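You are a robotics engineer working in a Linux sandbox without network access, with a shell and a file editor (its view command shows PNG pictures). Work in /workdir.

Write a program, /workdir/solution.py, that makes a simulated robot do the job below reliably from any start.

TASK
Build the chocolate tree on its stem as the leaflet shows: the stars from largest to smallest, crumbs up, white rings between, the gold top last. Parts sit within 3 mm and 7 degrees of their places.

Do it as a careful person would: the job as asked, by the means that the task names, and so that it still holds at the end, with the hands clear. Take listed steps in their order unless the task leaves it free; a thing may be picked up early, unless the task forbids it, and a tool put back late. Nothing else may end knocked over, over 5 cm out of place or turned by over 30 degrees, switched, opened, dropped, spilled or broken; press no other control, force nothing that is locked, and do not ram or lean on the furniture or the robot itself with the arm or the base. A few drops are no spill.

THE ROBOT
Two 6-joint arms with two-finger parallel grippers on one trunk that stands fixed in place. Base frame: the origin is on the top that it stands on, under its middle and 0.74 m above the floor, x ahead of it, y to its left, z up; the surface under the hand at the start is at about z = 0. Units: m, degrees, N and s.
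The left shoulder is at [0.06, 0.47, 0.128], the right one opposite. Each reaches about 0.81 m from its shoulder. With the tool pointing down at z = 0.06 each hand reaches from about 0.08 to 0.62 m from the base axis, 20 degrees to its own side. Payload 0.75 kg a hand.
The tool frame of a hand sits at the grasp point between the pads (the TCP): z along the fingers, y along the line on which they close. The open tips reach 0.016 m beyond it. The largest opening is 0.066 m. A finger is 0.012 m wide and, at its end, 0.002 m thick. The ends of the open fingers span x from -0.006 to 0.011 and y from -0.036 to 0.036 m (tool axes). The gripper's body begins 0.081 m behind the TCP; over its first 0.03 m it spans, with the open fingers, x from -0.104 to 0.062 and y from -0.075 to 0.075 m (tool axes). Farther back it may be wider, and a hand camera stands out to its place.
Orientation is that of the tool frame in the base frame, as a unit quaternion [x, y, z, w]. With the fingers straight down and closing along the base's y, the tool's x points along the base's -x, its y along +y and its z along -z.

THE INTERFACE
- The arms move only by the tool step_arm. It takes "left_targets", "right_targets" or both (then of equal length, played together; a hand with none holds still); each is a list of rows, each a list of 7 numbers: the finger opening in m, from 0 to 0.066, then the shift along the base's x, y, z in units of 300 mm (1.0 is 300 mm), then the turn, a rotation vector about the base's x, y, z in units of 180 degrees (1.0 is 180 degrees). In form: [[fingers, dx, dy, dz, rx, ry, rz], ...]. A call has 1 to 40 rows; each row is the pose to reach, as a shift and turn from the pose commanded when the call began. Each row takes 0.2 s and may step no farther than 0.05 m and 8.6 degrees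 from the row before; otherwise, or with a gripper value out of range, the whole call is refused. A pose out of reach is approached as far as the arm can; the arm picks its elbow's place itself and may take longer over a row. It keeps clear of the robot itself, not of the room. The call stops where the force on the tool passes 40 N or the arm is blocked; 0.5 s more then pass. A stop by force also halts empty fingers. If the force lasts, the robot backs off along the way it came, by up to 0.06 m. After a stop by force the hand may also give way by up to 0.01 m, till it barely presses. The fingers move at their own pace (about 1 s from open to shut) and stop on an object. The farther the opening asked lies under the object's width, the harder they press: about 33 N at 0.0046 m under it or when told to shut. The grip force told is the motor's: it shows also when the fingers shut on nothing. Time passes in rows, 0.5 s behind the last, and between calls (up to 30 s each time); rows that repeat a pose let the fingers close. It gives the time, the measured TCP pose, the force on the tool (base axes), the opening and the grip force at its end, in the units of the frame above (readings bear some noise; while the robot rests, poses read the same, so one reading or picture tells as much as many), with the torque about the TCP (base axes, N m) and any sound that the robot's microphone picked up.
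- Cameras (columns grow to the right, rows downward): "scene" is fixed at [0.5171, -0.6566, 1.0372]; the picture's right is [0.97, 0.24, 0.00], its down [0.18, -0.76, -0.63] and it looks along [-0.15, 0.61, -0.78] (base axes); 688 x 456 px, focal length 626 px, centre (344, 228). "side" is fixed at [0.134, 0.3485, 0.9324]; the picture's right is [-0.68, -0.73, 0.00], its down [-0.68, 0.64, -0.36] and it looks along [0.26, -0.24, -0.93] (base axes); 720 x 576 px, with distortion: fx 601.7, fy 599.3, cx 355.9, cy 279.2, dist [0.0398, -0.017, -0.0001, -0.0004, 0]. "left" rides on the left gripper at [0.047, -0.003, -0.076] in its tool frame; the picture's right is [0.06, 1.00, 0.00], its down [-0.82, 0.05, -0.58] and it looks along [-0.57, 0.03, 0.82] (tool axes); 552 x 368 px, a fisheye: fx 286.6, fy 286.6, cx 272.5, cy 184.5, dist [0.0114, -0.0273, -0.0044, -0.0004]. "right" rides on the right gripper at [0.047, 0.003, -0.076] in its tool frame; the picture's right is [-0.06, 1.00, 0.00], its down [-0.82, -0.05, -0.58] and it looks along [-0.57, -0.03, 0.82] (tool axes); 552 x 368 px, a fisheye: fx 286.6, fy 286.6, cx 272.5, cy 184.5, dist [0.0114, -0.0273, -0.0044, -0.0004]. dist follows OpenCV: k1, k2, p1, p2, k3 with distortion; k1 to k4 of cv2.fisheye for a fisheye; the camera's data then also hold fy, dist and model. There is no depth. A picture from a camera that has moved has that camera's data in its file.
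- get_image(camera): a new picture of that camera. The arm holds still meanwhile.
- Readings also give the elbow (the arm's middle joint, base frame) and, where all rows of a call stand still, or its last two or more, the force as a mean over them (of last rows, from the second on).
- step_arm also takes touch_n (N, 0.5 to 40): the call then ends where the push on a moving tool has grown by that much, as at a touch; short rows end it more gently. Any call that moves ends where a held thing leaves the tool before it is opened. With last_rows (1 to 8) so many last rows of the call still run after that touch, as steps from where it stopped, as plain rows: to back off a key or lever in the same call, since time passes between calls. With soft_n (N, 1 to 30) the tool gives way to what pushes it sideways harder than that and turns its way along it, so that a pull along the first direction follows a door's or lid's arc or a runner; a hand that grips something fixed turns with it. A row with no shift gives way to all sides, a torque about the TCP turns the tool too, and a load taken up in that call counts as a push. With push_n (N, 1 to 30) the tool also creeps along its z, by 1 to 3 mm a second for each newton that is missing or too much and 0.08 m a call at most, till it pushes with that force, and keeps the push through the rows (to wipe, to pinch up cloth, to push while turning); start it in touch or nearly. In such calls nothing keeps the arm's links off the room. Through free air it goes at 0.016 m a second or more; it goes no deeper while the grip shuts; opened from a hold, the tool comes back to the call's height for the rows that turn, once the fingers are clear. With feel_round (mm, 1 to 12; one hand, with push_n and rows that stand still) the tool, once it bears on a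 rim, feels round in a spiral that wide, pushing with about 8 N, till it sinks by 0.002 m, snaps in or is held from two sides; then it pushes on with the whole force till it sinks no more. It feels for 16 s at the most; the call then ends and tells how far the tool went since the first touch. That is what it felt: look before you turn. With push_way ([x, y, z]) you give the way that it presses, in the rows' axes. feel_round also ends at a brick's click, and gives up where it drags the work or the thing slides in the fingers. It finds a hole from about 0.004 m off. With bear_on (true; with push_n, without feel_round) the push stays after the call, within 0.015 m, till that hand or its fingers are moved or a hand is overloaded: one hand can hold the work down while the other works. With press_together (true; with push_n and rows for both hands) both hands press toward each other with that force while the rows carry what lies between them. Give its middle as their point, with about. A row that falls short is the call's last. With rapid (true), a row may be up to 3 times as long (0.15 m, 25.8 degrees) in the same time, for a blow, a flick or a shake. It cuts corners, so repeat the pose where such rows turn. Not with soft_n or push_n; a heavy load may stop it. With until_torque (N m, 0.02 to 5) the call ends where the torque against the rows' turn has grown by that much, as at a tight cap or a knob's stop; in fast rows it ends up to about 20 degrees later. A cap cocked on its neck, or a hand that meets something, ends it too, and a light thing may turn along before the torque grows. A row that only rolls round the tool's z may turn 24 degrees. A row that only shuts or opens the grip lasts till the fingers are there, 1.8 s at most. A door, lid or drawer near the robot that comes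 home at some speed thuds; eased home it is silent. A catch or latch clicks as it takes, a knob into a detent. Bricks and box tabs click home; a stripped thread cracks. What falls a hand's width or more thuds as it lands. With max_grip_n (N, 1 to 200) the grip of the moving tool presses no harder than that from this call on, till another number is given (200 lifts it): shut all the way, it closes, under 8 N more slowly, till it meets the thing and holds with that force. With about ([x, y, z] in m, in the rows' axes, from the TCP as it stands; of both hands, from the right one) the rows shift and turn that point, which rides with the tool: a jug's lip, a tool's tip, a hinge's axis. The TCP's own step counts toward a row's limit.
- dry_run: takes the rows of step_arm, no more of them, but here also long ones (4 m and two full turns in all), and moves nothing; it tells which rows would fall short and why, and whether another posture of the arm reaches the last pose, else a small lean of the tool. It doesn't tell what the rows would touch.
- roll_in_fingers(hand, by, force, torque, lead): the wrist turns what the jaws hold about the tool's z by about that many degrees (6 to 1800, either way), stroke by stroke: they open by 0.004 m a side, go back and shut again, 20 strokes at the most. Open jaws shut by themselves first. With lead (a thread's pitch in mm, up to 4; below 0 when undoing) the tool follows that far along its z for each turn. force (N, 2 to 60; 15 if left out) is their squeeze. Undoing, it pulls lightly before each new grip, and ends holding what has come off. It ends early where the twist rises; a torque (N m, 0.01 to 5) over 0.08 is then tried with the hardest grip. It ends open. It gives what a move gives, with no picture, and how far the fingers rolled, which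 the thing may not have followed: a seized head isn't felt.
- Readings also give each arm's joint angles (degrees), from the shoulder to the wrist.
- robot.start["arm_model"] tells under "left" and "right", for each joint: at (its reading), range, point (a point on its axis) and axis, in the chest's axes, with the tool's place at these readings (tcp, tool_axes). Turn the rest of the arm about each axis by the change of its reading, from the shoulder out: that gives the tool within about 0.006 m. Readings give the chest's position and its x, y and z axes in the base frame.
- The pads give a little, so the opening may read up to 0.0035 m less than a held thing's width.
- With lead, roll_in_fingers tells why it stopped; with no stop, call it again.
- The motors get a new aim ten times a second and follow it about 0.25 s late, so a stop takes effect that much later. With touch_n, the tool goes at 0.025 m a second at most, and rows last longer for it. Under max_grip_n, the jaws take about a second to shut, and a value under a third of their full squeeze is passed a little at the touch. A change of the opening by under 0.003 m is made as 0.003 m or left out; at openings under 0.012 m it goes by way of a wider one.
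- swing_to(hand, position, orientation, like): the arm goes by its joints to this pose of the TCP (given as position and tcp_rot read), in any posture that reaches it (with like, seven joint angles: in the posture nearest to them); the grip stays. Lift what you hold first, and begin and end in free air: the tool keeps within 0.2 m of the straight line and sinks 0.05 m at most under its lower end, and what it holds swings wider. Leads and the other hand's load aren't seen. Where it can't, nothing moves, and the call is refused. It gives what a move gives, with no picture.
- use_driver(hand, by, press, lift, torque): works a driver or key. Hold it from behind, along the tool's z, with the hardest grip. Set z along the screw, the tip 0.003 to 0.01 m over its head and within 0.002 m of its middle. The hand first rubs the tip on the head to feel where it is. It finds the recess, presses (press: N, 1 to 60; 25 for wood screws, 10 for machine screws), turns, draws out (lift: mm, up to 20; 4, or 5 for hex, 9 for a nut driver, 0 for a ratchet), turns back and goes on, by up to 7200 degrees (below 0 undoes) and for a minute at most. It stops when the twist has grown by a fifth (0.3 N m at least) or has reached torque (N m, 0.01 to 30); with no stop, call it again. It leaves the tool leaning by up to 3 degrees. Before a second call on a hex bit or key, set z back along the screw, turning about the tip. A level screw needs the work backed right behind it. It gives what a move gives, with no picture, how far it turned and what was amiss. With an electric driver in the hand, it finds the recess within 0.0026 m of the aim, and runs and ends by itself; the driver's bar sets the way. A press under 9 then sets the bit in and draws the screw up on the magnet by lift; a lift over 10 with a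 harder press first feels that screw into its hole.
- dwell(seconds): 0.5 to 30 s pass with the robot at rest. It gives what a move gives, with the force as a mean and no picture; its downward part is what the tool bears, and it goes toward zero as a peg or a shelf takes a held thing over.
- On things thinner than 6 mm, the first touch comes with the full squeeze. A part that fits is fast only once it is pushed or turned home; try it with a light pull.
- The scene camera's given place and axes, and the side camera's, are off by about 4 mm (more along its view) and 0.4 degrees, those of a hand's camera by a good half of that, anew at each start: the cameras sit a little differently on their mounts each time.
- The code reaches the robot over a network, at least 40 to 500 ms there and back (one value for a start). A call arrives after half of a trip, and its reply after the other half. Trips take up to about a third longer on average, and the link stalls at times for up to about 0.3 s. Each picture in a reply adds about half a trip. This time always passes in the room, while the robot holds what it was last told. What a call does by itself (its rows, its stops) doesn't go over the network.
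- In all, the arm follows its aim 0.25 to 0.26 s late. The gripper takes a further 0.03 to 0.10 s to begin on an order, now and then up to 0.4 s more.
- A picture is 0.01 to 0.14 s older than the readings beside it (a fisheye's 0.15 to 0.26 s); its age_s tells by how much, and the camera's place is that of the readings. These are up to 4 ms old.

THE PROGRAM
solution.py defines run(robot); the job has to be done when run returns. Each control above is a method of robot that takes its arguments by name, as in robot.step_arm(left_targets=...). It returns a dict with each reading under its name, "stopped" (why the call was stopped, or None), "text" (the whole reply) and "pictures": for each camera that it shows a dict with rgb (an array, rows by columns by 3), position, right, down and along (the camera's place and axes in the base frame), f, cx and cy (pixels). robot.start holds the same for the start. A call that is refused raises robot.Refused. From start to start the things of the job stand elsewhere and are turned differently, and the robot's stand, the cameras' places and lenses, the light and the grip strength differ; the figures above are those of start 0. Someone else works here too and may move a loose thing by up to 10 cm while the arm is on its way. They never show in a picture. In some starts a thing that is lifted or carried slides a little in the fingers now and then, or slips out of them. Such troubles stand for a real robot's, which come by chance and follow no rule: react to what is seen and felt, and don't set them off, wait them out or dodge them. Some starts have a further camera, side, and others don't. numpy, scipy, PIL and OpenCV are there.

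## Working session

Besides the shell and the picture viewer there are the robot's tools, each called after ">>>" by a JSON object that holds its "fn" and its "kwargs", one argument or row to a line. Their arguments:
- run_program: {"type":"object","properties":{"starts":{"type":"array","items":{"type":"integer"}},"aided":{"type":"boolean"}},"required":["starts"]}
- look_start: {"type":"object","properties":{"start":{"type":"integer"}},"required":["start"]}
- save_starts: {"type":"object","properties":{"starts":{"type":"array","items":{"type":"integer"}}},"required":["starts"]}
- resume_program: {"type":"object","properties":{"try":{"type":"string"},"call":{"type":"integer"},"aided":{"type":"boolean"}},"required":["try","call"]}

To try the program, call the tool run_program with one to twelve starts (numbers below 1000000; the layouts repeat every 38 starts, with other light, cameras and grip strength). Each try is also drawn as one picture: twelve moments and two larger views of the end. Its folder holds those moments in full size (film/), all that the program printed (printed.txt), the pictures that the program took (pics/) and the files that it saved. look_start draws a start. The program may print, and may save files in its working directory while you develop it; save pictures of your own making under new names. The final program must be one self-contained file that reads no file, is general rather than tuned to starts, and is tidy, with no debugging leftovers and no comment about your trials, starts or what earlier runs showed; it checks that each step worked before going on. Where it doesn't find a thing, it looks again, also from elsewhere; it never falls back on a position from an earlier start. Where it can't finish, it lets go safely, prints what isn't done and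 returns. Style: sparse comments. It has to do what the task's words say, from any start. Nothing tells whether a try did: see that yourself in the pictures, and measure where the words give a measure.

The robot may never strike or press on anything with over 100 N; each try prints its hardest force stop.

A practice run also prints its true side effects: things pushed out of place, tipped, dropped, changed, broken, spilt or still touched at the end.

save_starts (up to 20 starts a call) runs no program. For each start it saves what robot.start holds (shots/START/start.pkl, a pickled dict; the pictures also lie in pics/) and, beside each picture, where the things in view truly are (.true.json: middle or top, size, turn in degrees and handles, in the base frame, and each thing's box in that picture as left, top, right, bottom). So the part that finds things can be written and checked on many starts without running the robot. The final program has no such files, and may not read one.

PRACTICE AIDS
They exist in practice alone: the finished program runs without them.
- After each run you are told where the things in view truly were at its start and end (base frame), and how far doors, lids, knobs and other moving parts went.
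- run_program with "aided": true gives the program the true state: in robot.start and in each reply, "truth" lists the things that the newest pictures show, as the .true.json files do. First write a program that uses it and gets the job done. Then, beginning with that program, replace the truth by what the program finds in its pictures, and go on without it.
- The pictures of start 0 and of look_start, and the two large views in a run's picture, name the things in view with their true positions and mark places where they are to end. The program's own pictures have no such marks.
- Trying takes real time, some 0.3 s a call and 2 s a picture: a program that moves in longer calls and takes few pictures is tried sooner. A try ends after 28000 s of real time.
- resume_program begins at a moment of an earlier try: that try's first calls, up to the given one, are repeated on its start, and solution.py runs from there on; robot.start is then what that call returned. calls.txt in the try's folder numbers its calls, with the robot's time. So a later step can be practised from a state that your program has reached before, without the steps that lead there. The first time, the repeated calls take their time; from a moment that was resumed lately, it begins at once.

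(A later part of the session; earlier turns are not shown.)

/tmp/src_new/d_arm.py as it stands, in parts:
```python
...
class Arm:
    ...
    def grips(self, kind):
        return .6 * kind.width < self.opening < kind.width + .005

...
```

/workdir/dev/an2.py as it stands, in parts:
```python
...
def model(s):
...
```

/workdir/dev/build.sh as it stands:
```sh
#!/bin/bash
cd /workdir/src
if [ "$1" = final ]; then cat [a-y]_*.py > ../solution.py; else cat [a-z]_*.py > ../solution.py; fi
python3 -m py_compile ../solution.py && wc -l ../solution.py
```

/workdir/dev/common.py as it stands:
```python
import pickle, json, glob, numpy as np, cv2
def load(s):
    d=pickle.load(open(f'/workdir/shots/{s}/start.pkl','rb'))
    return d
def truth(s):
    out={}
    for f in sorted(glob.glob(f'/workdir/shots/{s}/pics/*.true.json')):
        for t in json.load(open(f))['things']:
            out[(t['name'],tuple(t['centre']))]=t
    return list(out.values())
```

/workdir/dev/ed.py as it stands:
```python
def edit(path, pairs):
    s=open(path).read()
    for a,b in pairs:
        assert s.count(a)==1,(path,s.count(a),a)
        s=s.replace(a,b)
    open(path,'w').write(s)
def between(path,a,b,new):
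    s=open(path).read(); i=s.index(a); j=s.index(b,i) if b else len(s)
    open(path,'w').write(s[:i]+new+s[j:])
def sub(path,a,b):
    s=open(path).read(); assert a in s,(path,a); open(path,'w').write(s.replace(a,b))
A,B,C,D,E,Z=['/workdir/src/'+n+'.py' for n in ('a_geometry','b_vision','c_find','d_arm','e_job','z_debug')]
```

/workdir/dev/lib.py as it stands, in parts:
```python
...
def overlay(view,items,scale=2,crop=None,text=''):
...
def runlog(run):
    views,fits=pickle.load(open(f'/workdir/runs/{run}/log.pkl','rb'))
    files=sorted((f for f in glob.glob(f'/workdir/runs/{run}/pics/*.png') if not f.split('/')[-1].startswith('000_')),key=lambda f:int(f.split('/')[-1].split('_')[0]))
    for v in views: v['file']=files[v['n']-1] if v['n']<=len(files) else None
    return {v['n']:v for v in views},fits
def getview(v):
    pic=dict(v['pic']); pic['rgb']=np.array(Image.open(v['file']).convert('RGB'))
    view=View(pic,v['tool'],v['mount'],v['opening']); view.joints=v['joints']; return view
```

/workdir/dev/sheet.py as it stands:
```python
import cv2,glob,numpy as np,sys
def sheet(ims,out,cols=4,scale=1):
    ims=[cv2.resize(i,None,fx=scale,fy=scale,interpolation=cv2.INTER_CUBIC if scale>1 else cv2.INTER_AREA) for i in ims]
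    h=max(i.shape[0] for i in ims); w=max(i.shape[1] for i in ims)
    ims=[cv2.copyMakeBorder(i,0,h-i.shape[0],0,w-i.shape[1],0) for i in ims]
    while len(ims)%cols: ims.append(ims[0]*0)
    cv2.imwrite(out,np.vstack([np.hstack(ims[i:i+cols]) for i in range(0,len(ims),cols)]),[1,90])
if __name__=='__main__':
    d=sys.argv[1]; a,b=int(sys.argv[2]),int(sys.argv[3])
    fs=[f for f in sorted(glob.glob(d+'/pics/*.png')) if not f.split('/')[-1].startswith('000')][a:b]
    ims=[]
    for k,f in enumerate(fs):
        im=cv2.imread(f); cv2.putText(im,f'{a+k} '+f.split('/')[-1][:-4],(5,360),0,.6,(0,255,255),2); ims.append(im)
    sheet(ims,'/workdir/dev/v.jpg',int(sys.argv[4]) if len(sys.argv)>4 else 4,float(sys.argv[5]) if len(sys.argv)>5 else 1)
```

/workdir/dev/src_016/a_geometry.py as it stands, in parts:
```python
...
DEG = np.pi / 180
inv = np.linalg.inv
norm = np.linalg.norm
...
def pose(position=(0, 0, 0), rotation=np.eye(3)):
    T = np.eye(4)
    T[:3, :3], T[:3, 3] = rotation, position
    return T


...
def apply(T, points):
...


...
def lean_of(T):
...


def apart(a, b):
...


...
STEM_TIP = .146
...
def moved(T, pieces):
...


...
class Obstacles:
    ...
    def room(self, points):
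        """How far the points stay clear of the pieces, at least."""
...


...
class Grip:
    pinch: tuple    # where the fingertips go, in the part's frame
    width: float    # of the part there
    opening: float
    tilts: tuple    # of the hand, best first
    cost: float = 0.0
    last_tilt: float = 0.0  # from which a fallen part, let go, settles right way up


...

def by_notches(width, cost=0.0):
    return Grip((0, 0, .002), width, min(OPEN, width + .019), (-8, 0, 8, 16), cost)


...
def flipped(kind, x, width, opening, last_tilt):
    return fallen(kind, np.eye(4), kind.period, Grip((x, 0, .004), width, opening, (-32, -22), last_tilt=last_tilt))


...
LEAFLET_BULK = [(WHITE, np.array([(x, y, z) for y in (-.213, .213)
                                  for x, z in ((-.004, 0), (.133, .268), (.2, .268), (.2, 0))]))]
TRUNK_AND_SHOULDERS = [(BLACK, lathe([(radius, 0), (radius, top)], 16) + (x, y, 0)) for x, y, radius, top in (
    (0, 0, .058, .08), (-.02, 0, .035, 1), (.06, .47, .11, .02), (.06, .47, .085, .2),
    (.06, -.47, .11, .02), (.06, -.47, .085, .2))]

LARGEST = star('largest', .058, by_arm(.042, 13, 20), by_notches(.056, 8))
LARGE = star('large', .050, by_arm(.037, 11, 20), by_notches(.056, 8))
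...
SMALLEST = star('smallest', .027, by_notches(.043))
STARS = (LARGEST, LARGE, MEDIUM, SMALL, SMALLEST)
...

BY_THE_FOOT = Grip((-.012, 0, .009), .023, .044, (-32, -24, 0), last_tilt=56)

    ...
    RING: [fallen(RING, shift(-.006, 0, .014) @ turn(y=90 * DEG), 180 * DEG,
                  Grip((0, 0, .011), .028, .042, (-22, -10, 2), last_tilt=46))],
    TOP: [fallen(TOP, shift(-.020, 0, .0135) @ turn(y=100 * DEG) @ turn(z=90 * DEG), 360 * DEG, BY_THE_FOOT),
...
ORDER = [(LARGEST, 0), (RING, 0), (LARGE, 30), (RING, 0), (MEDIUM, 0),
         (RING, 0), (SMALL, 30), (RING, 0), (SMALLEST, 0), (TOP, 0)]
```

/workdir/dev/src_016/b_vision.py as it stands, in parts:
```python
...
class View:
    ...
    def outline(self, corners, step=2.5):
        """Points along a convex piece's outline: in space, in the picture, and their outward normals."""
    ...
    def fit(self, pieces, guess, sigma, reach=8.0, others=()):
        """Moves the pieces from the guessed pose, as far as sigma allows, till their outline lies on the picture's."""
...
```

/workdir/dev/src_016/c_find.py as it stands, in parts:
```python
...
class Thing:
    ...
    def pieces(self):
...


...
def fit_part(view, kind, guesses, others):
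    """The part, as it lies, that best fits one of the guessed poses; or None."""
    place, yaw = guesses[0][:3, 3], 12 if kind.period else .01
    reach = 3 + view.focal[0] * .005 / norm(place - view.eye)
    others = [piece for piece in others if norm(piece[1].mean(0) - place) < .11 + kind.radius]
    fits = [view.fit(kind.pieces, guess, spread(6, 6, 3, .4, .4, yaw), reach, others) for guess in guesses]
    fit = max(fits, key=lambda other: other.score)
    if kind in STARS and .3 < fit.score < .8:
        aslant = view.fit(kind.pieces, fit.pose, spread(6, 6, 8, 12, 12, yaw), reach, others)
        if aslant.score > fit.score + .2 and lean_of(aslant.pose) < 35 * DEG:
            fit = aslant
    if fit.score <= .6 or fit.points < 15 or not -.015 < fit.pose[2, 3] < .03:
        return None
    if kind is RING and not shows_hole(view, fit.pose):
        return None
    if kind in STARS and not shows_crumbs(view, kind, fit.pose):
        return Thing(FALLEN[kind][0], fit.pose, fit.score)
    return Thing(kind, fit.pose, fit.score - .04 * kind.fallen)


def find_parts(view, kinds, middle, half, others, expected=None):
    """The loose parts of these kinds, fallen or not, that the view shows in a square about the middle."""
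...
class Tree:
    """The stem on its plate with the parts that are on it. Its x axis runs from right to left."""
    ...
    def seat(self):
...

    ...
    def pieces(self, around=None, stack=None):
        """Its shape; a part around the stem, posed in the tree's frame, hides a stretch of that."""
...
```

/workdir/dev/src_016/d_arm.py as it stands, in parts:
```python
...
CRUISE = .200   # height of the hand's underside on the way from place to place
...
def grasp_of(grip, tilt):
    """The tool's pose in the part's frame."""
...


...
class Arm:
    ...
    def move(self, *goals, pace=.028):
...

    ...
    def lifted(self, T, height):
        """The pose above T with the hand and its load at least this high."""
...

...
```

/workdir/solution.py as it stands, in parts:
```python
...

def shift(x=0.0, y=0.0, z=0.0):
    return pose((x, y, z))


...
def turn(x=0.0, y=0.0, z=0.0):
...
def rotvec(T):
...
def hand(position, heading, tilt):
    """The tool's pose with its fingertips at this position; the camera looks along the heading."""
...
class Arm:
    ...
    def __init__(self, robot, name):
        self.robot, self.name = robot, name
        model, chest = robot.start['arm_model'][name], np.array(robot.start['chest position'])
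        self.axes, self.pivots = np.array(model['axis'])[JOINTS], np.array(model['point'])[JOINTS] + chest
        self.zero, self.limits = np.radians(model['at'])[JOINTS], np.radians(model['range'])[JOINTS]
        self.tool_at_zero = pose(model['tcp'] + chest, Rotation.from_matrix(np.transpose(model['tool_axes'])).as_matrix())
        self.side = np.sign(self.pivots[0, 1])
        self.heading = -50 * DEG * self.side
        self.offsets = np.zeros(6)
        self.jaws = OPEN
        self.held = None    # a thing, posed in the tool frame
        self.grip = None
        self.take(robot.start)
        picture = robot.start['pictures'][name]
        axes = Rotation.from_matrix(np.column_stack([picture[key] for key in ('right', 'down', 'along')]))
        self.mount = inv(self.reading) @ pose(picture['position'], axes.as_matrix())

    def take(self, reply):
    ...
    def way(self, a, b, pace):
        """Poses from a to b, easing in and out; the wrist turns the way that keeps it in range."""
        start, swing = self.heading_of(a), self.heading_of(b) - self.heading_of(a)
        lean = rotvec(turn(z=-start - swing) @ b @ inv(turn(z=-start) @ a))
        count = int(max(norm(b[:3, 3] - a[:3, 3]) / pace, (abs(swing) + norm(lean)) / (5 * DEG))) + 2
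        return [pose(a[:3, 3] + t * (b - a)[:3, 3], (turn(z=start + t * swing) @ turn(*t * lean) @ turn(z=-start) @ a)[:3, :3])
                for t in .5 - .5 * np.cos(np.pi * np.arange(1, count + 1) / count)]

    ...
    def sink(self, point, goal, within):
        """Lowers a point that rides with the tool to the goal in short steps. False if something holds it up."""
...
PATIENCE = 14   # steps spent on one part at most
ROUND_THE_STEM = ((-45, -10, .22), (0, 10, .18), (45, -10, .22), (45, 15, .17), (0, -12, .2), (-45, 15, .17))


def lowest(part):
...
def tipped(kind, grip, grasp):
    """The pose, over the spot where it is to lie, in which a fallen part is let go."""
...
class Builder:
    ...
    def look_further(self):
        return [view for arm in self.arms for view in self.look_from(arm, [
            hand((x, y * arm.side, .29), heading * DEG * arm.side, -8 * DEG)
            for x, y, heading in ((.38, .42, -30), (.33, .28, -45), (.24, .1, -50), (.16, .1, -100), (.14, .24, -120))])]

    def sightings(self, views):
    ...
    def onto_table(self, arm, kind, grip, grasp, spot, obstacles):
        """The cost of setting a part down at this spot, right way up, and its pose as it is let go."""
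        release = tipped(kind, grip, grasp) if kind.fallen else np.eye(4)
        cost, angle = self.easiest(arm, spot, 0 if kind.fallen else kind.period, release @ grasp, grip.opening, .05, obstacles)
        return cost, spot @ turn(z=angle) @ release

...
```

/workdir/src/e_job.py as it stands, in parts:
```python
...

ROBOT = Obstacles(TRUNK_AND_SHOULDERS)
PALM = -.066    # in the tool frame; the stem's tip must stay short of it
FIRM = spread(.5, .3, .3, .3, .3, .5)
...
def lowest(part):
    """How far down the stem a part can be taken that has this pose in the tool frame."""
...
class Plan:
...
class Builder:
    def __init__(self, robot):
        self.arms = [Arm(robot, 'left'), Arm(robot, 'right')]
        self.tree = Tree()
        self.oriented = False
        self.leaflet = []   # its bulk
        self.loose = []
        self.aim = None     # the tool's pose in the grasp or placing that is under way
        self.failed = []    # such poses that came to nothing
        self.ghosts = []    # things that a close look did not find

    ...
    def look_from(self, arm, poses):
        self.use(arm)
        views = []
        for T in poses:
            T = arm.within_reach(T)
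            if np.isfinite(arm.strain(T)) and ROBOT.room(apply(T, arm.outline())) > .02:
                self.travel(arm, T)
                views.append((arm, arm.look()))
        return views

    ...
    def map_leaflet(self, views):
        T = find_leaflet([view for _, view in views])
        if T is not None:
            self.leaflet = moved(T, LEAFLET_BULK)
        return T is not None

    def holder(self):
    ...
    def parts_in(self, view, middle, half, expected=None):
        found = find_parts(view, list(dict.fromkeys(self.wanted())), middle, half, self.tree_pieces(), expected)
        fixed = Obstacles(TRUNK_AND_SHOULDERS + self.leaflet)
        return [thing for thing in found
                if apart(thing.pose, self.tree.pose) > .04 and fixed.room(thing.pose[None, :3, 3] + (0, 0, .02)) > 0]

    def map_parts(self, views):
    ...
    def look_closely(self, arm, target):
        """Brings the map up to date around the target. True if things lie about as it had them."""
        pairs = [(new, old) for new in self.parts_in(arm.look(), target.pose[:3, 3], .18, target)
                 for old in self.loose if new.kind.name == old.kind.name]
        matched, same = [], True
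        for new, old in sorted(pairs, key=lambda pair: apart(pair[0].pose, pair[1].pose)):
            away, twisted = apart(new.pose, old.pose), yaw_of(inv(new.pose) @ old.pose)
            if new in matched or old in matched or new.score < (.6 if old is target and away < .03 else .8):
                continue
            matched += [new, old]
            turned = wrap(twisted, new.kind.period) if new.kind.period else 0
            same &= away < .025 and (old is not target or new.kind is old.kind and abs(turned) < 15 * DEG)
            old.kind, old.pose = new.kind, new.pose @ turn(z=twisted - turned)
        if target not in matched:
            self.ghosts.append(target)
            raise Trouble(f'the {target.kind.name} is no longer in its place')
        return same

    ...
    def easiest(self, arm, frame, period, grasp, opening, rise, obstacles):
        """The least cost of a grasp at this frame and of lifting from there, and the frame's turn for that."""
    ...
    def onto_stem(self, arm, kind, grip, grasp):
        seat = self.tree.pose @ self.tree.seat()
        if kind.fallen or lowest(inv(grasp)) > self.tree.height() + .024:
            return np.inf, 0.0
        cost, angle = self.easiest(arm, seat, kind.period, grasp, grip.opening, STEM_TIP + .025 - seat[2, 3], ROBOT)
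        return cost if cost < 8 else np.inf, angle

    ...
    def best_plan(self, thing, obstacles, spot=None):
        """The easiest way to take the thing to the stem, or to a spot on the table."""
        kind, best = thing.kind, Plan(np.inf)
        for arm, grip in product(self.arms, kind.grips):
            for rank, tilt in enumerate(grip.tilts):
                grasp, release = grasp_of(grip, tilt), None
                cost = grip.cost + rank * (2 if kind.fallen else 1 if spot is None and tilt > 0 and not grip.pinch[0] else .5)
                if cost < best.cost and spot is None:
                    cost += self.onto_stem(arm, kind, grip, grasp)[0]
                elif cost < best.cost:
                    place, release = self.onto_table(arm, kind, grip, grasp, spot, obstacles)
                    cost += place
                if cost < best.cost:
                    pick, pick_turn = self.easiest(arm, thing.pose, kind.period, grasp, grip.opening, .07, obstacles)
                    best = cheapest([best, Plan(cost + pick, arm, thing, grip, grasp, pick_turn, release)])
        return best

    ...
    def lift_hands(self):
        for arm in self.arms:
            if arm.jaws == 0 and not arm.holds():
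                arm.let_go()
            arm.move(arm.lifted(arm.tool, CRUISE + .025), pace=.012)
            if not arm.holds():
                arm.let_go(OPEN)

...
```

View /workdir/runs/016_start66/film.png

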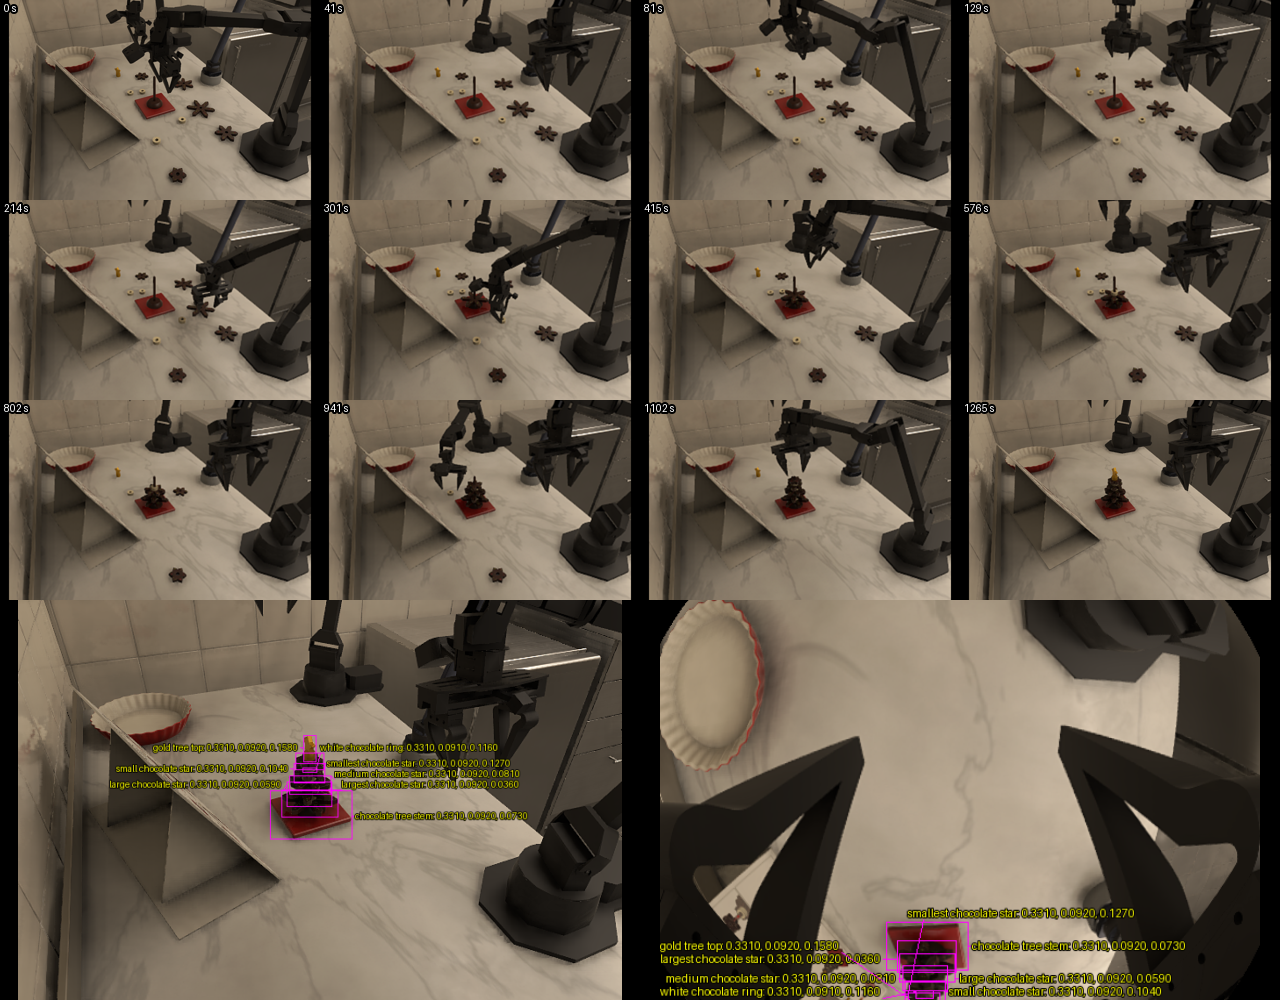

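```bash
cd /workdir && grep -A22 "hand does not get down" runs/016_start66/log.txt | cut -c1-220; echo; grep -E "map|PLAN|TROUBLE" runs/016_start50/log.txt | cut -c1-420; echo;  grep -A25 "TROUBLE" runs/016_start46/log.txt | cut -c1-220
```

```text
  517 TROUBLE call 236 the hand does not get down to the medium star
  523    grip 0.066 0.066 0.0 [ 0.1  0.   0.2  0.  -0.   0. ]
  525    grip 0.066 0.066 0.1 [ 0.  0.  0. -0. -0. -0.]
  576 map [('small star', [310.0, -154.0, -0.0, 36.0]), ('gold top', [416.0, -206.0, 0.0, 114.0]), ('white ring', [349.0, -24.0, 3.0, -0.0]), ('smallest star', [394.0, 436.0, -1.0, 34.0]), ('medium star', [154.0, 342.0, 
  576 PLAN call 263 medium star left 0.056 tilt -8 cost 8.1 [153.6 341.9] False 
  604    settle [-0.9 -0.2  2.1 -0.1 -0.1 -0.4]
  604    #74 take_hold c1 n340 s0.93 [ 0.   0.2  0.1 -0.  -0.   0.1]
  606    grip 0.066 0.066 0.1 [-0.1  0.1 -0.1 -0.   0.  -0. ]
  609    sink True 2 [-0.8 -0.6  0.6] F [ 0.3 -1.9  5.9]
  615    grip 0.0 0.0551 32.8 [-0.1 -0.  -0.  -0.1  0.   0. ]
  617 TRUTH medium chocolate star [150. 344.  41.] -28.0 2
  617    #75 see_held c1 n335 s1.00 [ 0.6 -1.3  0.1  0.7  1.  -0.7]
  617  held off nominal [ 1.5  0.  -0.6  0.2  1.2  0. ]
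  622 TRUTH medium chocolate star [292. 108. 196.] -27.0 2
  625    #76 see_tree c2 n49 s0.98 [-1.3  0.6 -0.5 -0.6  0.5  0.1]
  625    #76 see_held c1 n308 s0.93 [-0.3  0.2 -0.1  0.6  1.4 -0.1]
  625   part in tree [  24.8   42.9  179.1    0.7   -1.1 -119.6] F [ 1.3 -1.   3.8]
  628 TRUTH medium chocolate star [328.  92. 164.] -27.0 3
  637    settle [-0.1 -0.9  2.1  0.  -0.3  0.1]
  637    #77 see_tree c2 n189 s0.90 [ 0.2 -0.2  0.3  0.1 -0.2  0.2]
  637    #77 see_held c1 n240 s0.67 [-0.3  0.1 -0.5  0.5  1.2  0.1]
  637   part in tree [  -0.4    0.3  155.5    3.2   -1.6 -120.1] F [ 1.6 -2.3  4.7]
  641    settle [-0.6  0.2 -0.6 -0.   0.2 -0.2]

  136 map [('white ring', [210.0, -113.0, -2.0, -0.0]), ('largest star', [66.0, 152.0, 1.0, 33.0]), ('white ring', [244.0, 189.0, -2.0, 0.0]), ('large star', [58.0, -167.0, -1.0, 51.0]), ('white ring', [255.0, -222.0, -2.0, 0.0]), ('white ring', [163.0, 117.0, -2.0, 0.0]), ('gold top', [220.0, -280.0, -0.0, 86.0]), ('small star', [70.0, -297.0, -1.0, 11.0]), ('medium star', [55.0, 310.0, -0.0, 53.0]), ('smallest star
  136 PLAN call 51 largest star left 0.016 tilt 13 cost 0.2 [ 66.  151.8] False 
  191 TROUBLE call 66 the left arm stopped: stopped in row 5 (left hand): the held thing left the tool; the commanded pose is now the measured one
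  250 map [('white ring', [244.0, 189.0, -1.0, 0.0]), ('largest star', [68.0, 177.0, 1.0, 34.0]), ('white ring', [255.0, -221.0, -2.0, 0.0]), ('white ring', [210.0, -113.0, -2.0, -0.0]), ('white ring', [163.0, 116.0, -2.0, 0.0]), ('smallest star', [290.0, 342.0, 0.0, 26.0]), ('gold top', [220.0, -281.0, 0.0, 85.0]), ('large star', [58.0, -167.0, 0.0, 50.0]), ('medium star', [56.0, 309.0, 1.0, 53.0]), ('small star', [
  250 PLAN call 94 largest star left 0.016 tilt 13 cost 1.0 [ 67.7 177.3] False 
  279 TROUBLE call 102 the largest star is no longer in its place
  339 map [('white ring', [244.0, 190.0, -1.0, -0.0]), ('white ring', [255.0, -224.0, -1.0, -0.0]), ('white ring', [210.0, -113.0, -2.0, -0.0]), ('white ring', [164.0, 116.0, -2.0, 0.0]), ('smallest star', [291.0, 342.0, -0.0, 26.0]), ('large star', [58.0, -167.0, 0.0, 50.0]), ('gold top', [220.0, -280.0, 0.0, 84.0]), ('medium star', [56.0, 309.0, 1.0, 53.0]), ('largest star', [-6.0, 216.0, 0.0, 38.0]), ('small star'
  339 PLAN call 129 largest star left 0.016 tilt 13 cost 1.7 [ -6.2 216.3] False 
  422 PLAN call 170 white ring right 0.028 tilt -6 cost 0.1 [ 210.4 -113.1] False 
  508 PLAN call 213 large star right 0.016 tilt 11 cost 0.2 [  58.1 -166.7] False 
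  574 PLAN call 251 white ring left 0.028 tilt 0 cost 1.1 [163.7 116.1] False 
  592 REPLAN False [166.2 114.    0.9  -0.    0.    0. ]
  592 PLAN call 256 white ring left 0.028 tilt -6 cost 1.1 [245.3 189.5] False 
  672 PLAN call 297 medium star left 0.016 tilt 12 cost 4.2 [ 56.  308.8] False 
  746 PLAN call 334 white ring right 0.028 tilt -6 cost 1.1 [ 254.9 -223.6] False 
  822 PLAN call 371 small star right 0.052 tilt -8 cost 0.3 [  72.  -292.8] False 
  891 PLAN call 406 white ring left 0.028 tilt 0 cost 1.2 [167.2 113.9] False 
  959 PLAN call 441 smallest star right 0.043 tilt -8 cost 6.3 [180.1 -64. ] False 
  978 TROUBLE call 446 the smallest star is no longer in its place
 1042 map [('smallest star', [290.0, 344.0, 0.0, 26.0]), ('gold top', [219.0, -281.0, 0.0, 85.0])]
 1042 PLAN call 475 smallest star left 0.043 tilt -8 cost 0.9 [289.9 344.2] False 
 1110 PLAN call 508 gold top right 0.009 tilt 0 cost 0.7 [ 219.3 -281. ] False 

  887 TROUBLE call 433 the left arm stopped: stopped in row 5 (left hand): the held thing left the tool; the commanded pose is now the measured one
  889    grip 0.064 0.0636 0.0 [0. 0. 0. 0. 0. 0.]
  892    grip 0.066 0.0636 0.0 [ 0.1 -0.1  0.3  0.  -0.2  0. ]
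  895    grip 0.066 0.0659 0.0 [ 0.  0.  0.  0. -0. -0.]
  954 map [('gold top', [437.0, -168.0, 1.0, 14.0]), ('smallest star', [398.0, 444.0, -1.0, 18.0])]
  954 PLAN call 465 smallest star left 0.043 tilt -8 cost 0.6 [398.3 444.4] False 
  975 REPLAN True [397.4 442.   -0.6   0.   -0.1  17.3]
  975 PLAN call 471 smallest star left 0.046 tilt -32 cost 6.0 [397.4 442. ] [ 103.7  116.1   46.5  -58.8   95.3 -148.4] FALLEN
 1000    settle [ 0.1 -0.8  1.9  0.2 -0.1 -0.5]
 1000    #121 take_hold c1 n172 s0.88 [ 0.2  0.1  0.1 -0.   0.1  0.1]
 1001    grip 0.062 0.0636 0.1 [-0.2  0.  -0.2 -0.   0.1 -0. ]
 1005    sink True 3 [ 0.5 -0.4 -0.2] F [4.5 0.3 8.4]
 1006    grip 0.0 0.0446 32.7 [-1.   2.9  0.2 -0.  -0.   0.2]
 1008 TRUTH smallest chocolate star [394. 443.  33.] 20.0 178
 1008    #122 see_held c1 n182 s0.99 [-0.7 -0.9 -0.6 -0.   0.3  2. ]
 1008  held off nominal [-1.3 -0.5 -0.2  0.   0.6  2.5]
 1015 TRUTH smallest chocolate star [321. 355. 213.] -33.0 144
 1022 TRUTH smallest chocolate star [127. 125. 238.] 32.0 67
 1025 TRUTH smallest chocolate star [121. 119.  96.] 31.0 64
 1027 TRUTH smallest chocolate star [115. 118.  70.] 31.0 67
 1030    sink True 2 [-1.6  0.6  1.2] F [1.  0.5 4.1]
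 1032 TRUTH smallest chocolate star [145. 133.   6.] 45.0 0
 1032    grip 0.066 0.0655 0.0 [ 0.   0.   0.  -0.1 -0.  -0.1]
 1034 PLAN call 492 smallest star left 0.043 tilt -8 cost 0.6 [109.1 120.9] False 
 1046 REPLAN False [ 141.5  134.2   -0.8   -0.    -0.  -135. ]
 1046 PLAN call 496 smallest star left 0.043 tilt -8 cost 0.6 [141.5 134.2] False 
```

```bash
cd /workdir/dev && cat > t20.py <<'E'
from lib import *
views,fits=runlog('016_start50'); K={k.name:k for k,_ in ORDER}; ims=[]
for n,v in views.items():
    if n<30 or v['held'] or v['tool'][2,3]>.15: continue
    view=getview(v); tr=Tree(); tr.pose=v['tree']; tr.stack=[Thing(K[a],T) for a,T in v['stack']]; o=moved(tr.pose,tr.pieces())
    for t in find_parts(view,[SMALLEST],(.18,-.064),.06,o):
        print(n,t.score,t.kind.fallen,t.pose[:3,3]*1e3,lean_of(t.pose)/DEG,view.fit(t.kind.pieces,t.pose,FIRM,3,o).points); ims.append(overlay(view,[(t.pieces(),o)],1.3,text=str(n)))
sheet(ims[:2],'v.jpg',2)
E
python3 t20.py
```

```text
Traceback (most recent call last):
  File "/workdir/dev/t20.py", line 8, in <module>
    sheet(ims[:2],'v.jpg',2)
    ~~~~~^^^^^^^^^^^^^^^^^^^
  File "/workdir/dev/sheet.py", line 4, in sheet
    h=max(i.shape[0] for i in ims); w=max(i.shape[1] for i in ims)
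ValueError: max() iterable argument is empty
```

View /workdir/dev/v.jpg

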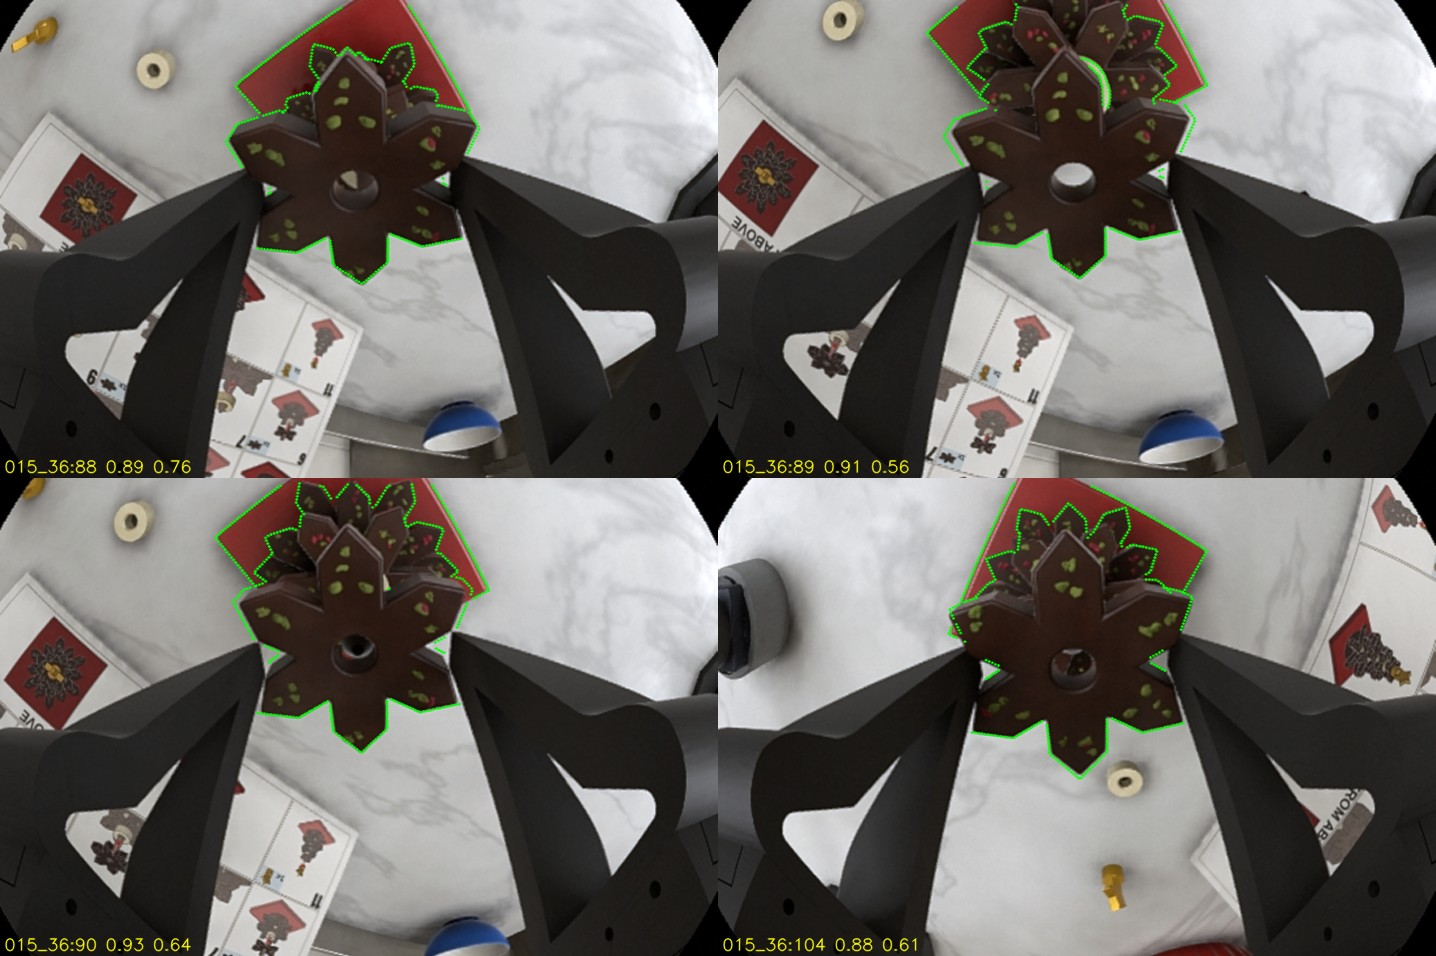

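```bash
cd /workdir/dev && sed -i 's/(.18,-.064),.06/(.164,.116) if n%2 else (.164,.1161),.18/' t20.py && python3 t20.py
```

```text
66 0.85 False [180.05 -63.95   8.28] 19.170569833061094 20
```

View /workdir/dev/v.jpg

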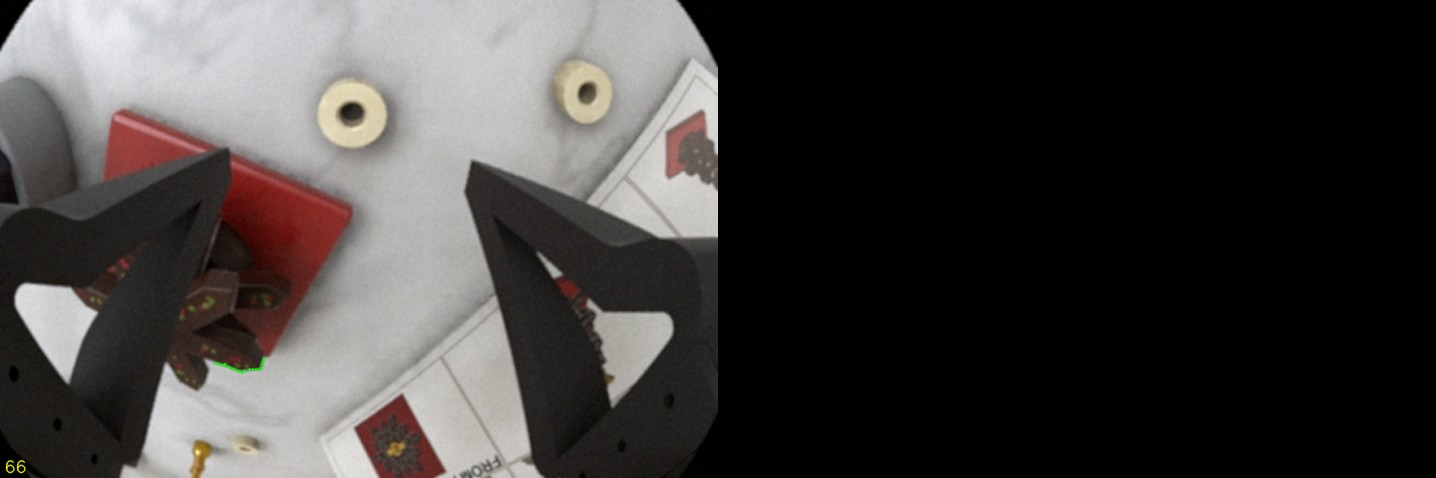

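```bash
cd /workdir && for f in runs/0{10,11,12,14,15,16}_*/log.txt; do grep -q "MODE" $f && continue; grep -B2 -A2 -E "STOPPED.*left the tool|TROUBLE.*slipped" $f | grep -vE "TROUBLE.*arm stopped|grip|^--" | cut -c1-120 | sed "s|^|$(echo $f | cut -c6-16) |"; done | head -70
```

```text
011_start12   672    sink True 2 [-0.2 -0.4  0.9] F [-0.4  1.2  5.2]
011_start12   676 STOPPED call 309 stopped in row 5 (right hand): the held thing left the tool; the commanded pose is now the measur
011_start12   677 TRUTH small chocolate star [  76. -297.    6.] -168.0 0
011_start13   508    #66 see_held c1 n77 s1.00 [-0.5 -0.5 -0.1 -0.2 -0.1  0.7]
011_start13   508  held off nominal [-0.2  0.4  1.4  0.3 -0.4  0.7]
011_start13   510 STOPPED call 250 stopped in row 7 (left hand): the held thing left the tool; the commanded pose is now the measure
011_start13   510 TRUTH medium chocolate star [161. 354.   6.] 26.0 180
012_start3/   704 TRUTH medium chocolate star [158. 303.  38.] -84.0 2
012_start3/   706 STOPPED call 273 stopped in row 5 (left hand): the held thing left the tool; the commanded pose is now the measure
012_start3/   706 TRUTH medium chocolate star [159. 287.   6.] -69.0 0
015_start28   900 TRUTH white chocolate ring [187.   2.   6.] 158.0 0
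015_start28   947 map [('gold top', [415.0, -202.0, 4.0, 122.0]), ('smallest star', [394.0, 436.0, -1.0, 34.0])]
015_start28   958 TROUBLE call 468 the white ring slipped out of the fingers
015_start28  1016 map [('gold top', [416.0, -202.0, 4.0, 113.0]), ('smallest star', [394.0, 436.0, -1.0, 34.0])]
015_start28  1026 TROUBLE call 499 the white ring slipped out of the fingers
015_start28  1084 map [('gold top', [416.0, -202.0, 3.0, 120.0]), ('smallest star', [394.0, 436.0, -1.0, 34.0])]
015_start28  1097 TROUBLE call 530 the white ring slipped out of the fingers
015_start28  1155 map [('gold top', [416.0, -202.0, 3.0, 120.0]), ('smallest star', [394.0, 437.0, -1.0, 34.0])]
015_start28  1166 TROUBLE call 561 the white ring slipped out of the fingers
015_start28  1223 map [('gold top', [417.0, -205.0, 0.0, 117.0]), ('smallest star', [394.0, 436.0, -1.0, 34.0])]
015_start28  1234 TROUBLE call 592 the white ring slipped out of the fingers
015_start28  1291 map [('gold top', [415.0, -201.0, 3.0, 119.0]), ('smallest star', [394.0, 436.0, -1.0, 34.0])]
015_start28  1302 TROUBLE call 623 the white ring slipped out of the fingers
015_start28  1361 map [('gold top', [416.0, -202.0, 4.0, 119.0]), ('smallest star', [394.0, 436.0, -1.0, 34.0])]
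015_start28  1373 TROUBLE call 654 the white ring slipped out of the fingers
015_start28  1430 map [('gold top', [415.0, -202.0, 3.0, 120.0]), ('smallest star', [394.0, 436.0, -1.0, 34.0])]
015_start28  1440 TROUBLE call 685 the white ring slipped out of the fingers
015_start28  1498 map [('gold top', [418.0, -205.0, 0.0, 117.0]), ('smallest star', [394.0, 436.0, -1.0, 34.0])]
015_start28  1509 TROUBLE call 716 the white ring slipped out of the fingers
015_start28  1566 map [('gold top', [416.0, -201.0, 3.0, 120.0]), ('smallest star', [393.0, 436.0, -1.0, 34.0])]
015_start28  1578 TROUBLE call 747 the white ring slipped out of the fingers
015_start28  1635 map [('gold top', [418.0, -206.0, -0.0, 117.0]), ('smallest star', [394.0, 436.0, -1.0, 34.0])]
015_start28  1647 TROUBLE call 778 the white ring slipped out of the fingers
015_start28  1705 map [('gold top', [416.0, -202.0, 3.0, 119.0]), ('smallest star', [394.0, 437.0, -1.0, 34.0])]
015_start28  1718 TROUBLE call 809 the white ring slipped out of the fingers
015_start28  1776 map [('gold top', [417.0, -206.0, -0.0, 118.0]), ('smallest star', [393.0, 436.0, -1.0, 34.0])]
015_start28  1787 TROUBLE call 840 the white ring slipped out of the fingers
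015_start28  1800 TROUBLE call 846 the white ring slipped out of the fingers
015_start28  1813 TROUBLE call 852 the white ring slipped out of the fingers
015_start28  1826 TROUBLE call 858 the white ring slipped out of the fingers
015_start28  1826 real 2907.019681930542 cpu 120.394323941 pics 218 calls 858
015_start29   362    #44 see_held c1 n90 s1.00 [-0.3  0.4 -0.3 -0.4  0.1 -0. ]
015_start29   362  held off nominal [-0.2  0.2  0.6  0.1 -0.7  0.2]
015_start29   364 STOPPED call 161 stopped in row 4 (left hand): the held thing left the tool; the commanded pose is now the measure
015_start29   364 TRUTH large chocolate star [142.  37.   6.] -94.0 0
015_start29   619    #76 see_held c1 n361 s1.00 [ 0.4 -0.2  0.   0.  -0.5 -0.1]
015_start29   619  held off nominal [ 0.7  0.1 -0.   0.2 -0.3 -0. ]
015_start29   624 STOPPED call 289 stopped in row 14 (left hand): the held thing left the tool; the commanded pose is now the measur
015_start29   624 SOUND heard: thud
015_start29   624 TRUTH medium chocolate star [175. 412.  36.] -112.0 109
015_start29   678 map [('gold top', [240.0, -132.0, 0.0, 91.0]), ('small star', [99.0, -163.0, 1.0, 27.0]), ('smallest star', [426.0
015_start29   696    #84 see_tree c2 n51 s0.98 [ 0.  -0.7 -1.8 -0.   0.3 -0.3]
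015_start29   696 TROUBLE call 320 the medium star slipped out of the fingers
015_start31   604    sink True 3 [0.4 1.4 5.4] F [-2.1  3.5 17.4]
015_start31   604    #70 see_tree c2 n250 s0.80 [ 0.2 -0.5 -0.3 -0.4 -0.1  0.1]
015_start31   604 TROUBLE call 262 the medium star slipped out of the fingers
015_start31   610 TRUTH medium chocolate star [294.  40.  82.] -83.0 0
015_start36   761   part in tree [-35.    3.3 118.9  -0.3  -1.  -29.4] F [10.3 21.   2.4]
015_start36   768 TRUTH small chocolate star [274.   8. 150.] 44.0 3
015_start36   779 STOPPED call 359 stopped in row 9 (right hand): the held thing left the tool; the commanded pose is now the measur
015_start36   779 TRUTH small chocolate star [  46. -155.    6.] -58.0 0
016_start46   885    #110 see_held c1 n157 s0.80 [-0.6 -0.2  0.6  0.7 -0.1 -2.1]
016_start46   885  held off nominal [-0.2  0.6 -0.4 -0.7 -0.9 -2.1]
016_start46   887 STOPPED call 433 stopped in row 5 (left hand): the held thing left the tool; the commanded pose is now the measure
016_start46   887 TRUTH smallest chocolate star [401. 443.   6.] 18.0 180
016_start50   189    #18 see_held c1 n102 s0.87 [ 0.4 -0.3 -0.7  0.1 -0.1 -0.3]
016_start50   189  held off nominal [ 1.1 -0.4 -1.7  0.1  0.2 -0.5]
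016_start50   191 STOPPED call 66 stopped in row 5 (left hand): the held thing left the tool; the commanded pose is now the measured
016_start50   191 TRUTH largest chocolate star [ 75. 178.   6.] -86.0 0
```

```bash
cd /workdir/dev && cat > e3.py <<'E'
from ed import *
edit(A,[("""    cost: float = 0.0
""","""    threads: bool = True    # whether the part can be put on the stem with this grip
"""),
("def by_notches(width, cost=0.0):","def by_notches(width, threads=True):"),
("(-8, 0, 8, 16), cost)","(-8, 0, 8, 16), threads)"),
("Grip((x, 0, .004), width, opening, (-32, -22), last_tilt=last_tilt))","Grip((x, 0, .004), width, opening, (-32, -22), False, last_tilt))"),
("(-32, -24, 0), last_tilt=56)","(-32, -24, 0), False, 56)"),
("(-22, -10, 2), last_tilt=46)","(-22, -10, 2), False, 46)"),
])
sub(A,'by_notches(.056, 8)','by_notches(.056, threads=False)')
edit(C,[("""    reach = 3 + view.focal[0] * .005 / norm(place - view.eye)
""","""    scale = view.focal[0] / norm(place - view.eye)
    reach, enough = 3 + .005 * scale, max(15, kind.radius * scale * (kind in STARS))
"""),("fit.points < 15 or","fit.points < enough or")])
edit(E,[("ROBOT = Obstacles(TRUNK_AND_SHOULDERS)\n",""),
("""        self.leaflet = []   # its bulk
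""","""        self.leaflet = []   # its bulk
        self.fixed = Obstacles(TRUNK_AND_SHOULDERS)
"""),
("and ROBOT.room(apply(T, arm.outline())) > .02","and self.fixed.room(apply(T, arm.outline())) > .02"),
("""            self.leaflet = moved(T, LEAFLET_BULK)
""","""            self.leaflet = moved(T, LEAFLET_BULK)
            self.fixed = Obstacles(TRUNK_AND_SHOULDERS + self.leaflet)
"""),
("""        fixed = Obstacles(TRUNK_AND_SHOULDERS + self.leaflet)
        return [thing for thing in found
                if apart(thing.pose, self.tree.pose) > .04 and fixed.room(thing.pose[None, :3, 3] + (0, 0, .02)) > 0]
""","""        return [thing for thing in found if apart(thing.pose, self.tree.pose) > .04
                and self.fixed.room(thing.pose[None, :3, 3] + (0, 0, .02)) > 0]
"""),
("for old in self.loose if new.kind.name == old.kind.name]","for old in self.loose if new.kind.name == old.kind.name and apart(new.pose, old.pose) < .13]"),
("if kind.fallen or lowest(inv(grasp))","if not grip.threads or lowest(inv(grasp))"),
("STEM_TIP + .025 - seat[2, 3], ROBOT)","STEM_TIP + .025 - seat[2, 3], self.fixed)"),
("cost = grip.cost + rank * (2 if","cost = 3 * (grip is not kind.grips[0]) + rank * (2 if"),
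("""        for arm, grip in product(self.arms, kind.grips):
            for rank, tilt in enumerate((*grip.tilts, 30)):
                grasp = grasp_of(grip, tilt)
                if lowest(inv(grasp)) < part.pose[2, 3]:
                    cost, angle = self.easiest(arm, frame, kind.period, grasp, grip.opening, .07, ROBOT)
                    plans.append(Plan(cost + grip.cost + rank, arm, part, grip, grasp, angle))
""","""        grip = kind.grips[0]
        for arm, (rank, tilt) in product(self.arms, enumerate((*grip.tilts, 30))):
            grasp = grasp_of(grip, tilt)
            if lowest(inv(grasp)) < part.pose[2, 3]:
                cost, angle = self.easiest(arm, frame, kind.period, grasp, grip.opening, .07, self.fixed)
                plans.append(Plan(cost + rank, arm, part, grip, grasp, angle))
"""),
("arm.move(arm.lifted(arm.tool, CRUISE + .025), pace=.012)","arm.move(arm.lifted(arm.tool, STEM_TIP + .01), arm.lifted(arm.tool, CRUISE + .025), pace=.012)"),
])
E
python3 e3.py && ./build.sh final && awk 'length>120{print FILENAME":"FNR": "length}' ../src/[a-e]_*.py | wc -l;  awk 'length>120{print FILENAME":"FNR": "$0}' ../src/[a-e]_*.py | cut -c8-; python3 t20.py 2>&1 | tail -1
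```

```text
1432 ../solution.py
9
d_arm.py:47:         self.tool_at_zero = pose(model['tcp'] + chest, Rotation.from_matrix(np.transpose(model['tool_axes'])).as_matrix())
d_arm.py:127:         return [pose(a[:3, 3] + t * (b - a)[:3, 3], (turn(z=start + t * swing) @ turn(*t * lean) @ turn(z=-start) @ a)[:3, :3])
e_job.py:71:                 if all(leaflet.room(apply(T, points)) > .02 for T in arm.way(start, middle, .03) + arm.way(middle, end, .03)):
e_job.py:106:             for x, y, heading in ((.38, .42, -30), (.33, .28, -45), (.24, .1, -50), (.16, .1, -100), (.14, .24, -120))])]
e_job.py:249:         cost, angle = self.easiest(arm, seat, kind.period, grasp, grip.opening, STEM_TIP + .025 - seat[2, 3], self.fixed)
e_job.py:255:         cost, angle = self.easiest(arm, spot, 0 if kind.fallen else kind.period, release @ grasp, grip.opening, .05, obstacles)
e_job.py:264:                 cost = 3 * (grip is not kind.grips[0]) + rank * (2 if kind.fallen else 1 if spot is None and tilt > 0 and not grip.pinch[0] else .5)
e_job.py:426:             arm.sink(arm.held.pose[:3, 3], apply(self.tree.pose, np.array([0, 0, height])), .001 if height == bottom else .004)
e_job.py:494:         arm.move(*(shift(z=.001) @ axis @ turn(z=-error * share) @ inv(axis) @ start for share in (.25, .5, .75, 1)), pace=.004)
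ValueError: max() iterable argument is empty
```

```bash
cd /workdir/dev && cat > e4.py <<'E'
from ed import *
edit(A,[("""def shift(x=0.0""","""def framed(position, axes):
    return pose(position, Rotation.from_matrix(np.column_stack(axes)).as_matrix())


def shift(x=0.0""")])
edit(D,[("pose(model['tcp'] + chest, Rotation.from_matrix(np.transpose(model['tool_axes'])).as_matrix())","framed(model['tcp'] + chest, model['tool_axes'])"),
("""        axes = Rotation.from_matrix(np.column_stack([picture[key] for key in ('right', 'down', 'along')]))
        self.mount = inv(self.reading) @ pose(picture['position'], axes.as_matrix())
""","""        camera = framed(picture['position'], [picture[key] for key in ('right', 'down', 'along')])
        self.mount = inv(self.reading) @ camera
"""),
("""        lean = rotvec(turn(z=-start - swing) @ b @ inv(turn(z=-start) @ a))
""","""        unswung = turn(z=-start) @ a
        lean = rotvec(turn(z=-start - swing) @ b @ inv(unswung))
"""),
("(turn(z=start + t * swing) @ turn(*t * lean) @ turn(z=-start) @ a)","(turn(z=start + t * swing) @ turn(*t * lean) @ unswung)"),
])
edit(E,[("""                if all(leaflet.room(apply(T, points)) > .02 for T in arm.way(start, middle, .03) + arm.way(middle, end, .03)):
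""","""                path = arm.way(start, middle, .03) + arm.way(middle, end, .03)
                if all(leaflet.room(apply(step, points)) > .02 for step in path):
"""),
("""(-45, 15, .17))
""","""(-45, 15, .17))
FURTHER_LOOKOUTS = ((.38, .42, -30), (.33, .28, -45), (.24, .1, -50), (.16, .1, -100), (.14, .24, -120))
"""),
("""            hand((x, y * arm.side, .29), heading * DEG * arm.side, -8 * DEG)
            for x, y, heading in ((.38, .42, -30), (.33, .28, -45), (.24, .1, -50), (.16, .1, -100), (.14, .24, -120))])]
""","""            hand((x, y * arm.side, .29), heading * DEG * arm.side, -8 * DEG) for x, y, heading in FURTHER_LOOKOUTS])]
"""),
("""        cost, angle = self.easiest(arm, seat, kind.period, grasp, grip.opening, STEM_TIP + .025 - seat[2, 3], self.fixed)
""","""        rise = STEM_TIP + .025 - seat[2, 3]
        cost, angle = self.easiest(arm, seat, kind.period, grasp, grip.opening, rise, self.fixed)
"""),
("""        release = tipped(kind, grip, grasp) if kind.fallen else np.eye(4)
        cost, angle = self.easiest(arm, spot, 0 if kind.fallen else kind.period, release @ grasp, grip.opening, .05, obstacles)
""","""        release, period = (tipped(kind, grip, grasp), 0) if kind.fallen else (np.eye(4), kind.period)
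        cost, angle = self.easiest(arm, spot, period, release @ grasp, grip.opening, .05, obstacles)
"""),
("""                cost = 3 * (grip is not kind.grips[0]) + rank * (2 if kind.fallen else 1 if spot is None and tilt > 0 and not grip.pinch[0] else .5)
""","""                palm_over_stem = spot is None and tilt > 0 and not grip.pinch[0]
                cost = 3 * kind.grips.index(grip) + rank * (2 if kind.fallen else 1 if palm_over_stem else .5)
"""),
("""            arm.sink(arm.held.pose[:3, 3], apply(self.tree.pose, np.array([0, 0, height])), .001 if height == bottom else .004)
""","""            goal = apply(self.tree.pose, np.array([0, 0, height]))
            arm.sink(arm.held.pose[:3, 3], goal, .001 if height == bottom else .004)
"""),
("""        arm.move(*(shift(z=.001) @ axis @ turn(z=-error * share) @ inv(axis) @ start for share in (.25, .5, .75, 1)), pace=.004)
""","""        turns = [shift(z=.001) @ axis @ turn(z=-error * share) @ inv(axis) for share in (.25, .5, .75, 1)]
        arm.move(*(T @ start for T in turns), pace=.004)
"""),
])
E
python3 e4.py && ./build.sh final && awk 'length>120' ../solution.py | wc -l; python3 -m pyflakes ../solution.py 2>&1 | head; (python3 t5.py 0 > /tmp/a0 & python3 t5.py 1 > /tmp/a1; wait; cat /tmp/a0 /tmp/a1 | sort -n | grep -E "N|XX|^(1|5|8|12|28|31) ")
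```

```text
1442 ../solution.py
0
python3.13: No module named pyflakes
1 l13:0.2 l-6:0.0 l11:0.1 l-6:0.9 l4:1.7 l8:2.9 r-8:2.6> l-8:0.1 l26:4.1 l-8:0.3 r16:4.5> l-8:0.3 45s
5 l13:0.5 l0:0.9 l11:0.0 r-6:3.4> l0:0.9 l12:3.7 l16:3.9 r-8:3.5> l0:0.9 r26:4.4 l0:1.0 r-8:4.6> l0:2.0 85s
8 l13:0.3 l0:0.5 l11:0.1 l0:0.5 l4:0.3 r16:3.1 r-8:3.6> l0:0.8 r16:3.3 l0:1.8 r16:4.2 41s
12 l13:0.2 r-6:0.2 r11:0.2 l-6:0.7 l20:3.8 r-6:0.8 r-8:0.3 l0:2.0 l-8:0.7 r0:0.7 13s
28 l13:0.5 l-6:0.0 l11:0.2 l-6:1.2 Nl-8:5.9> l4:0.1 l8:3.0 r-8:3.0> l-8:0.5 r8:3.5> l-6:0.0 l-8:0.1 r-8:3.4> l-8:0.2 35s
31 r13:0.2 l-6:0.5 r11:0.1 l0:0.6 l20:3.7 r16:3.1 r16:3.5 r16:3.1 l0:0.6 r-8:3.2> l0:0.6 37s
```

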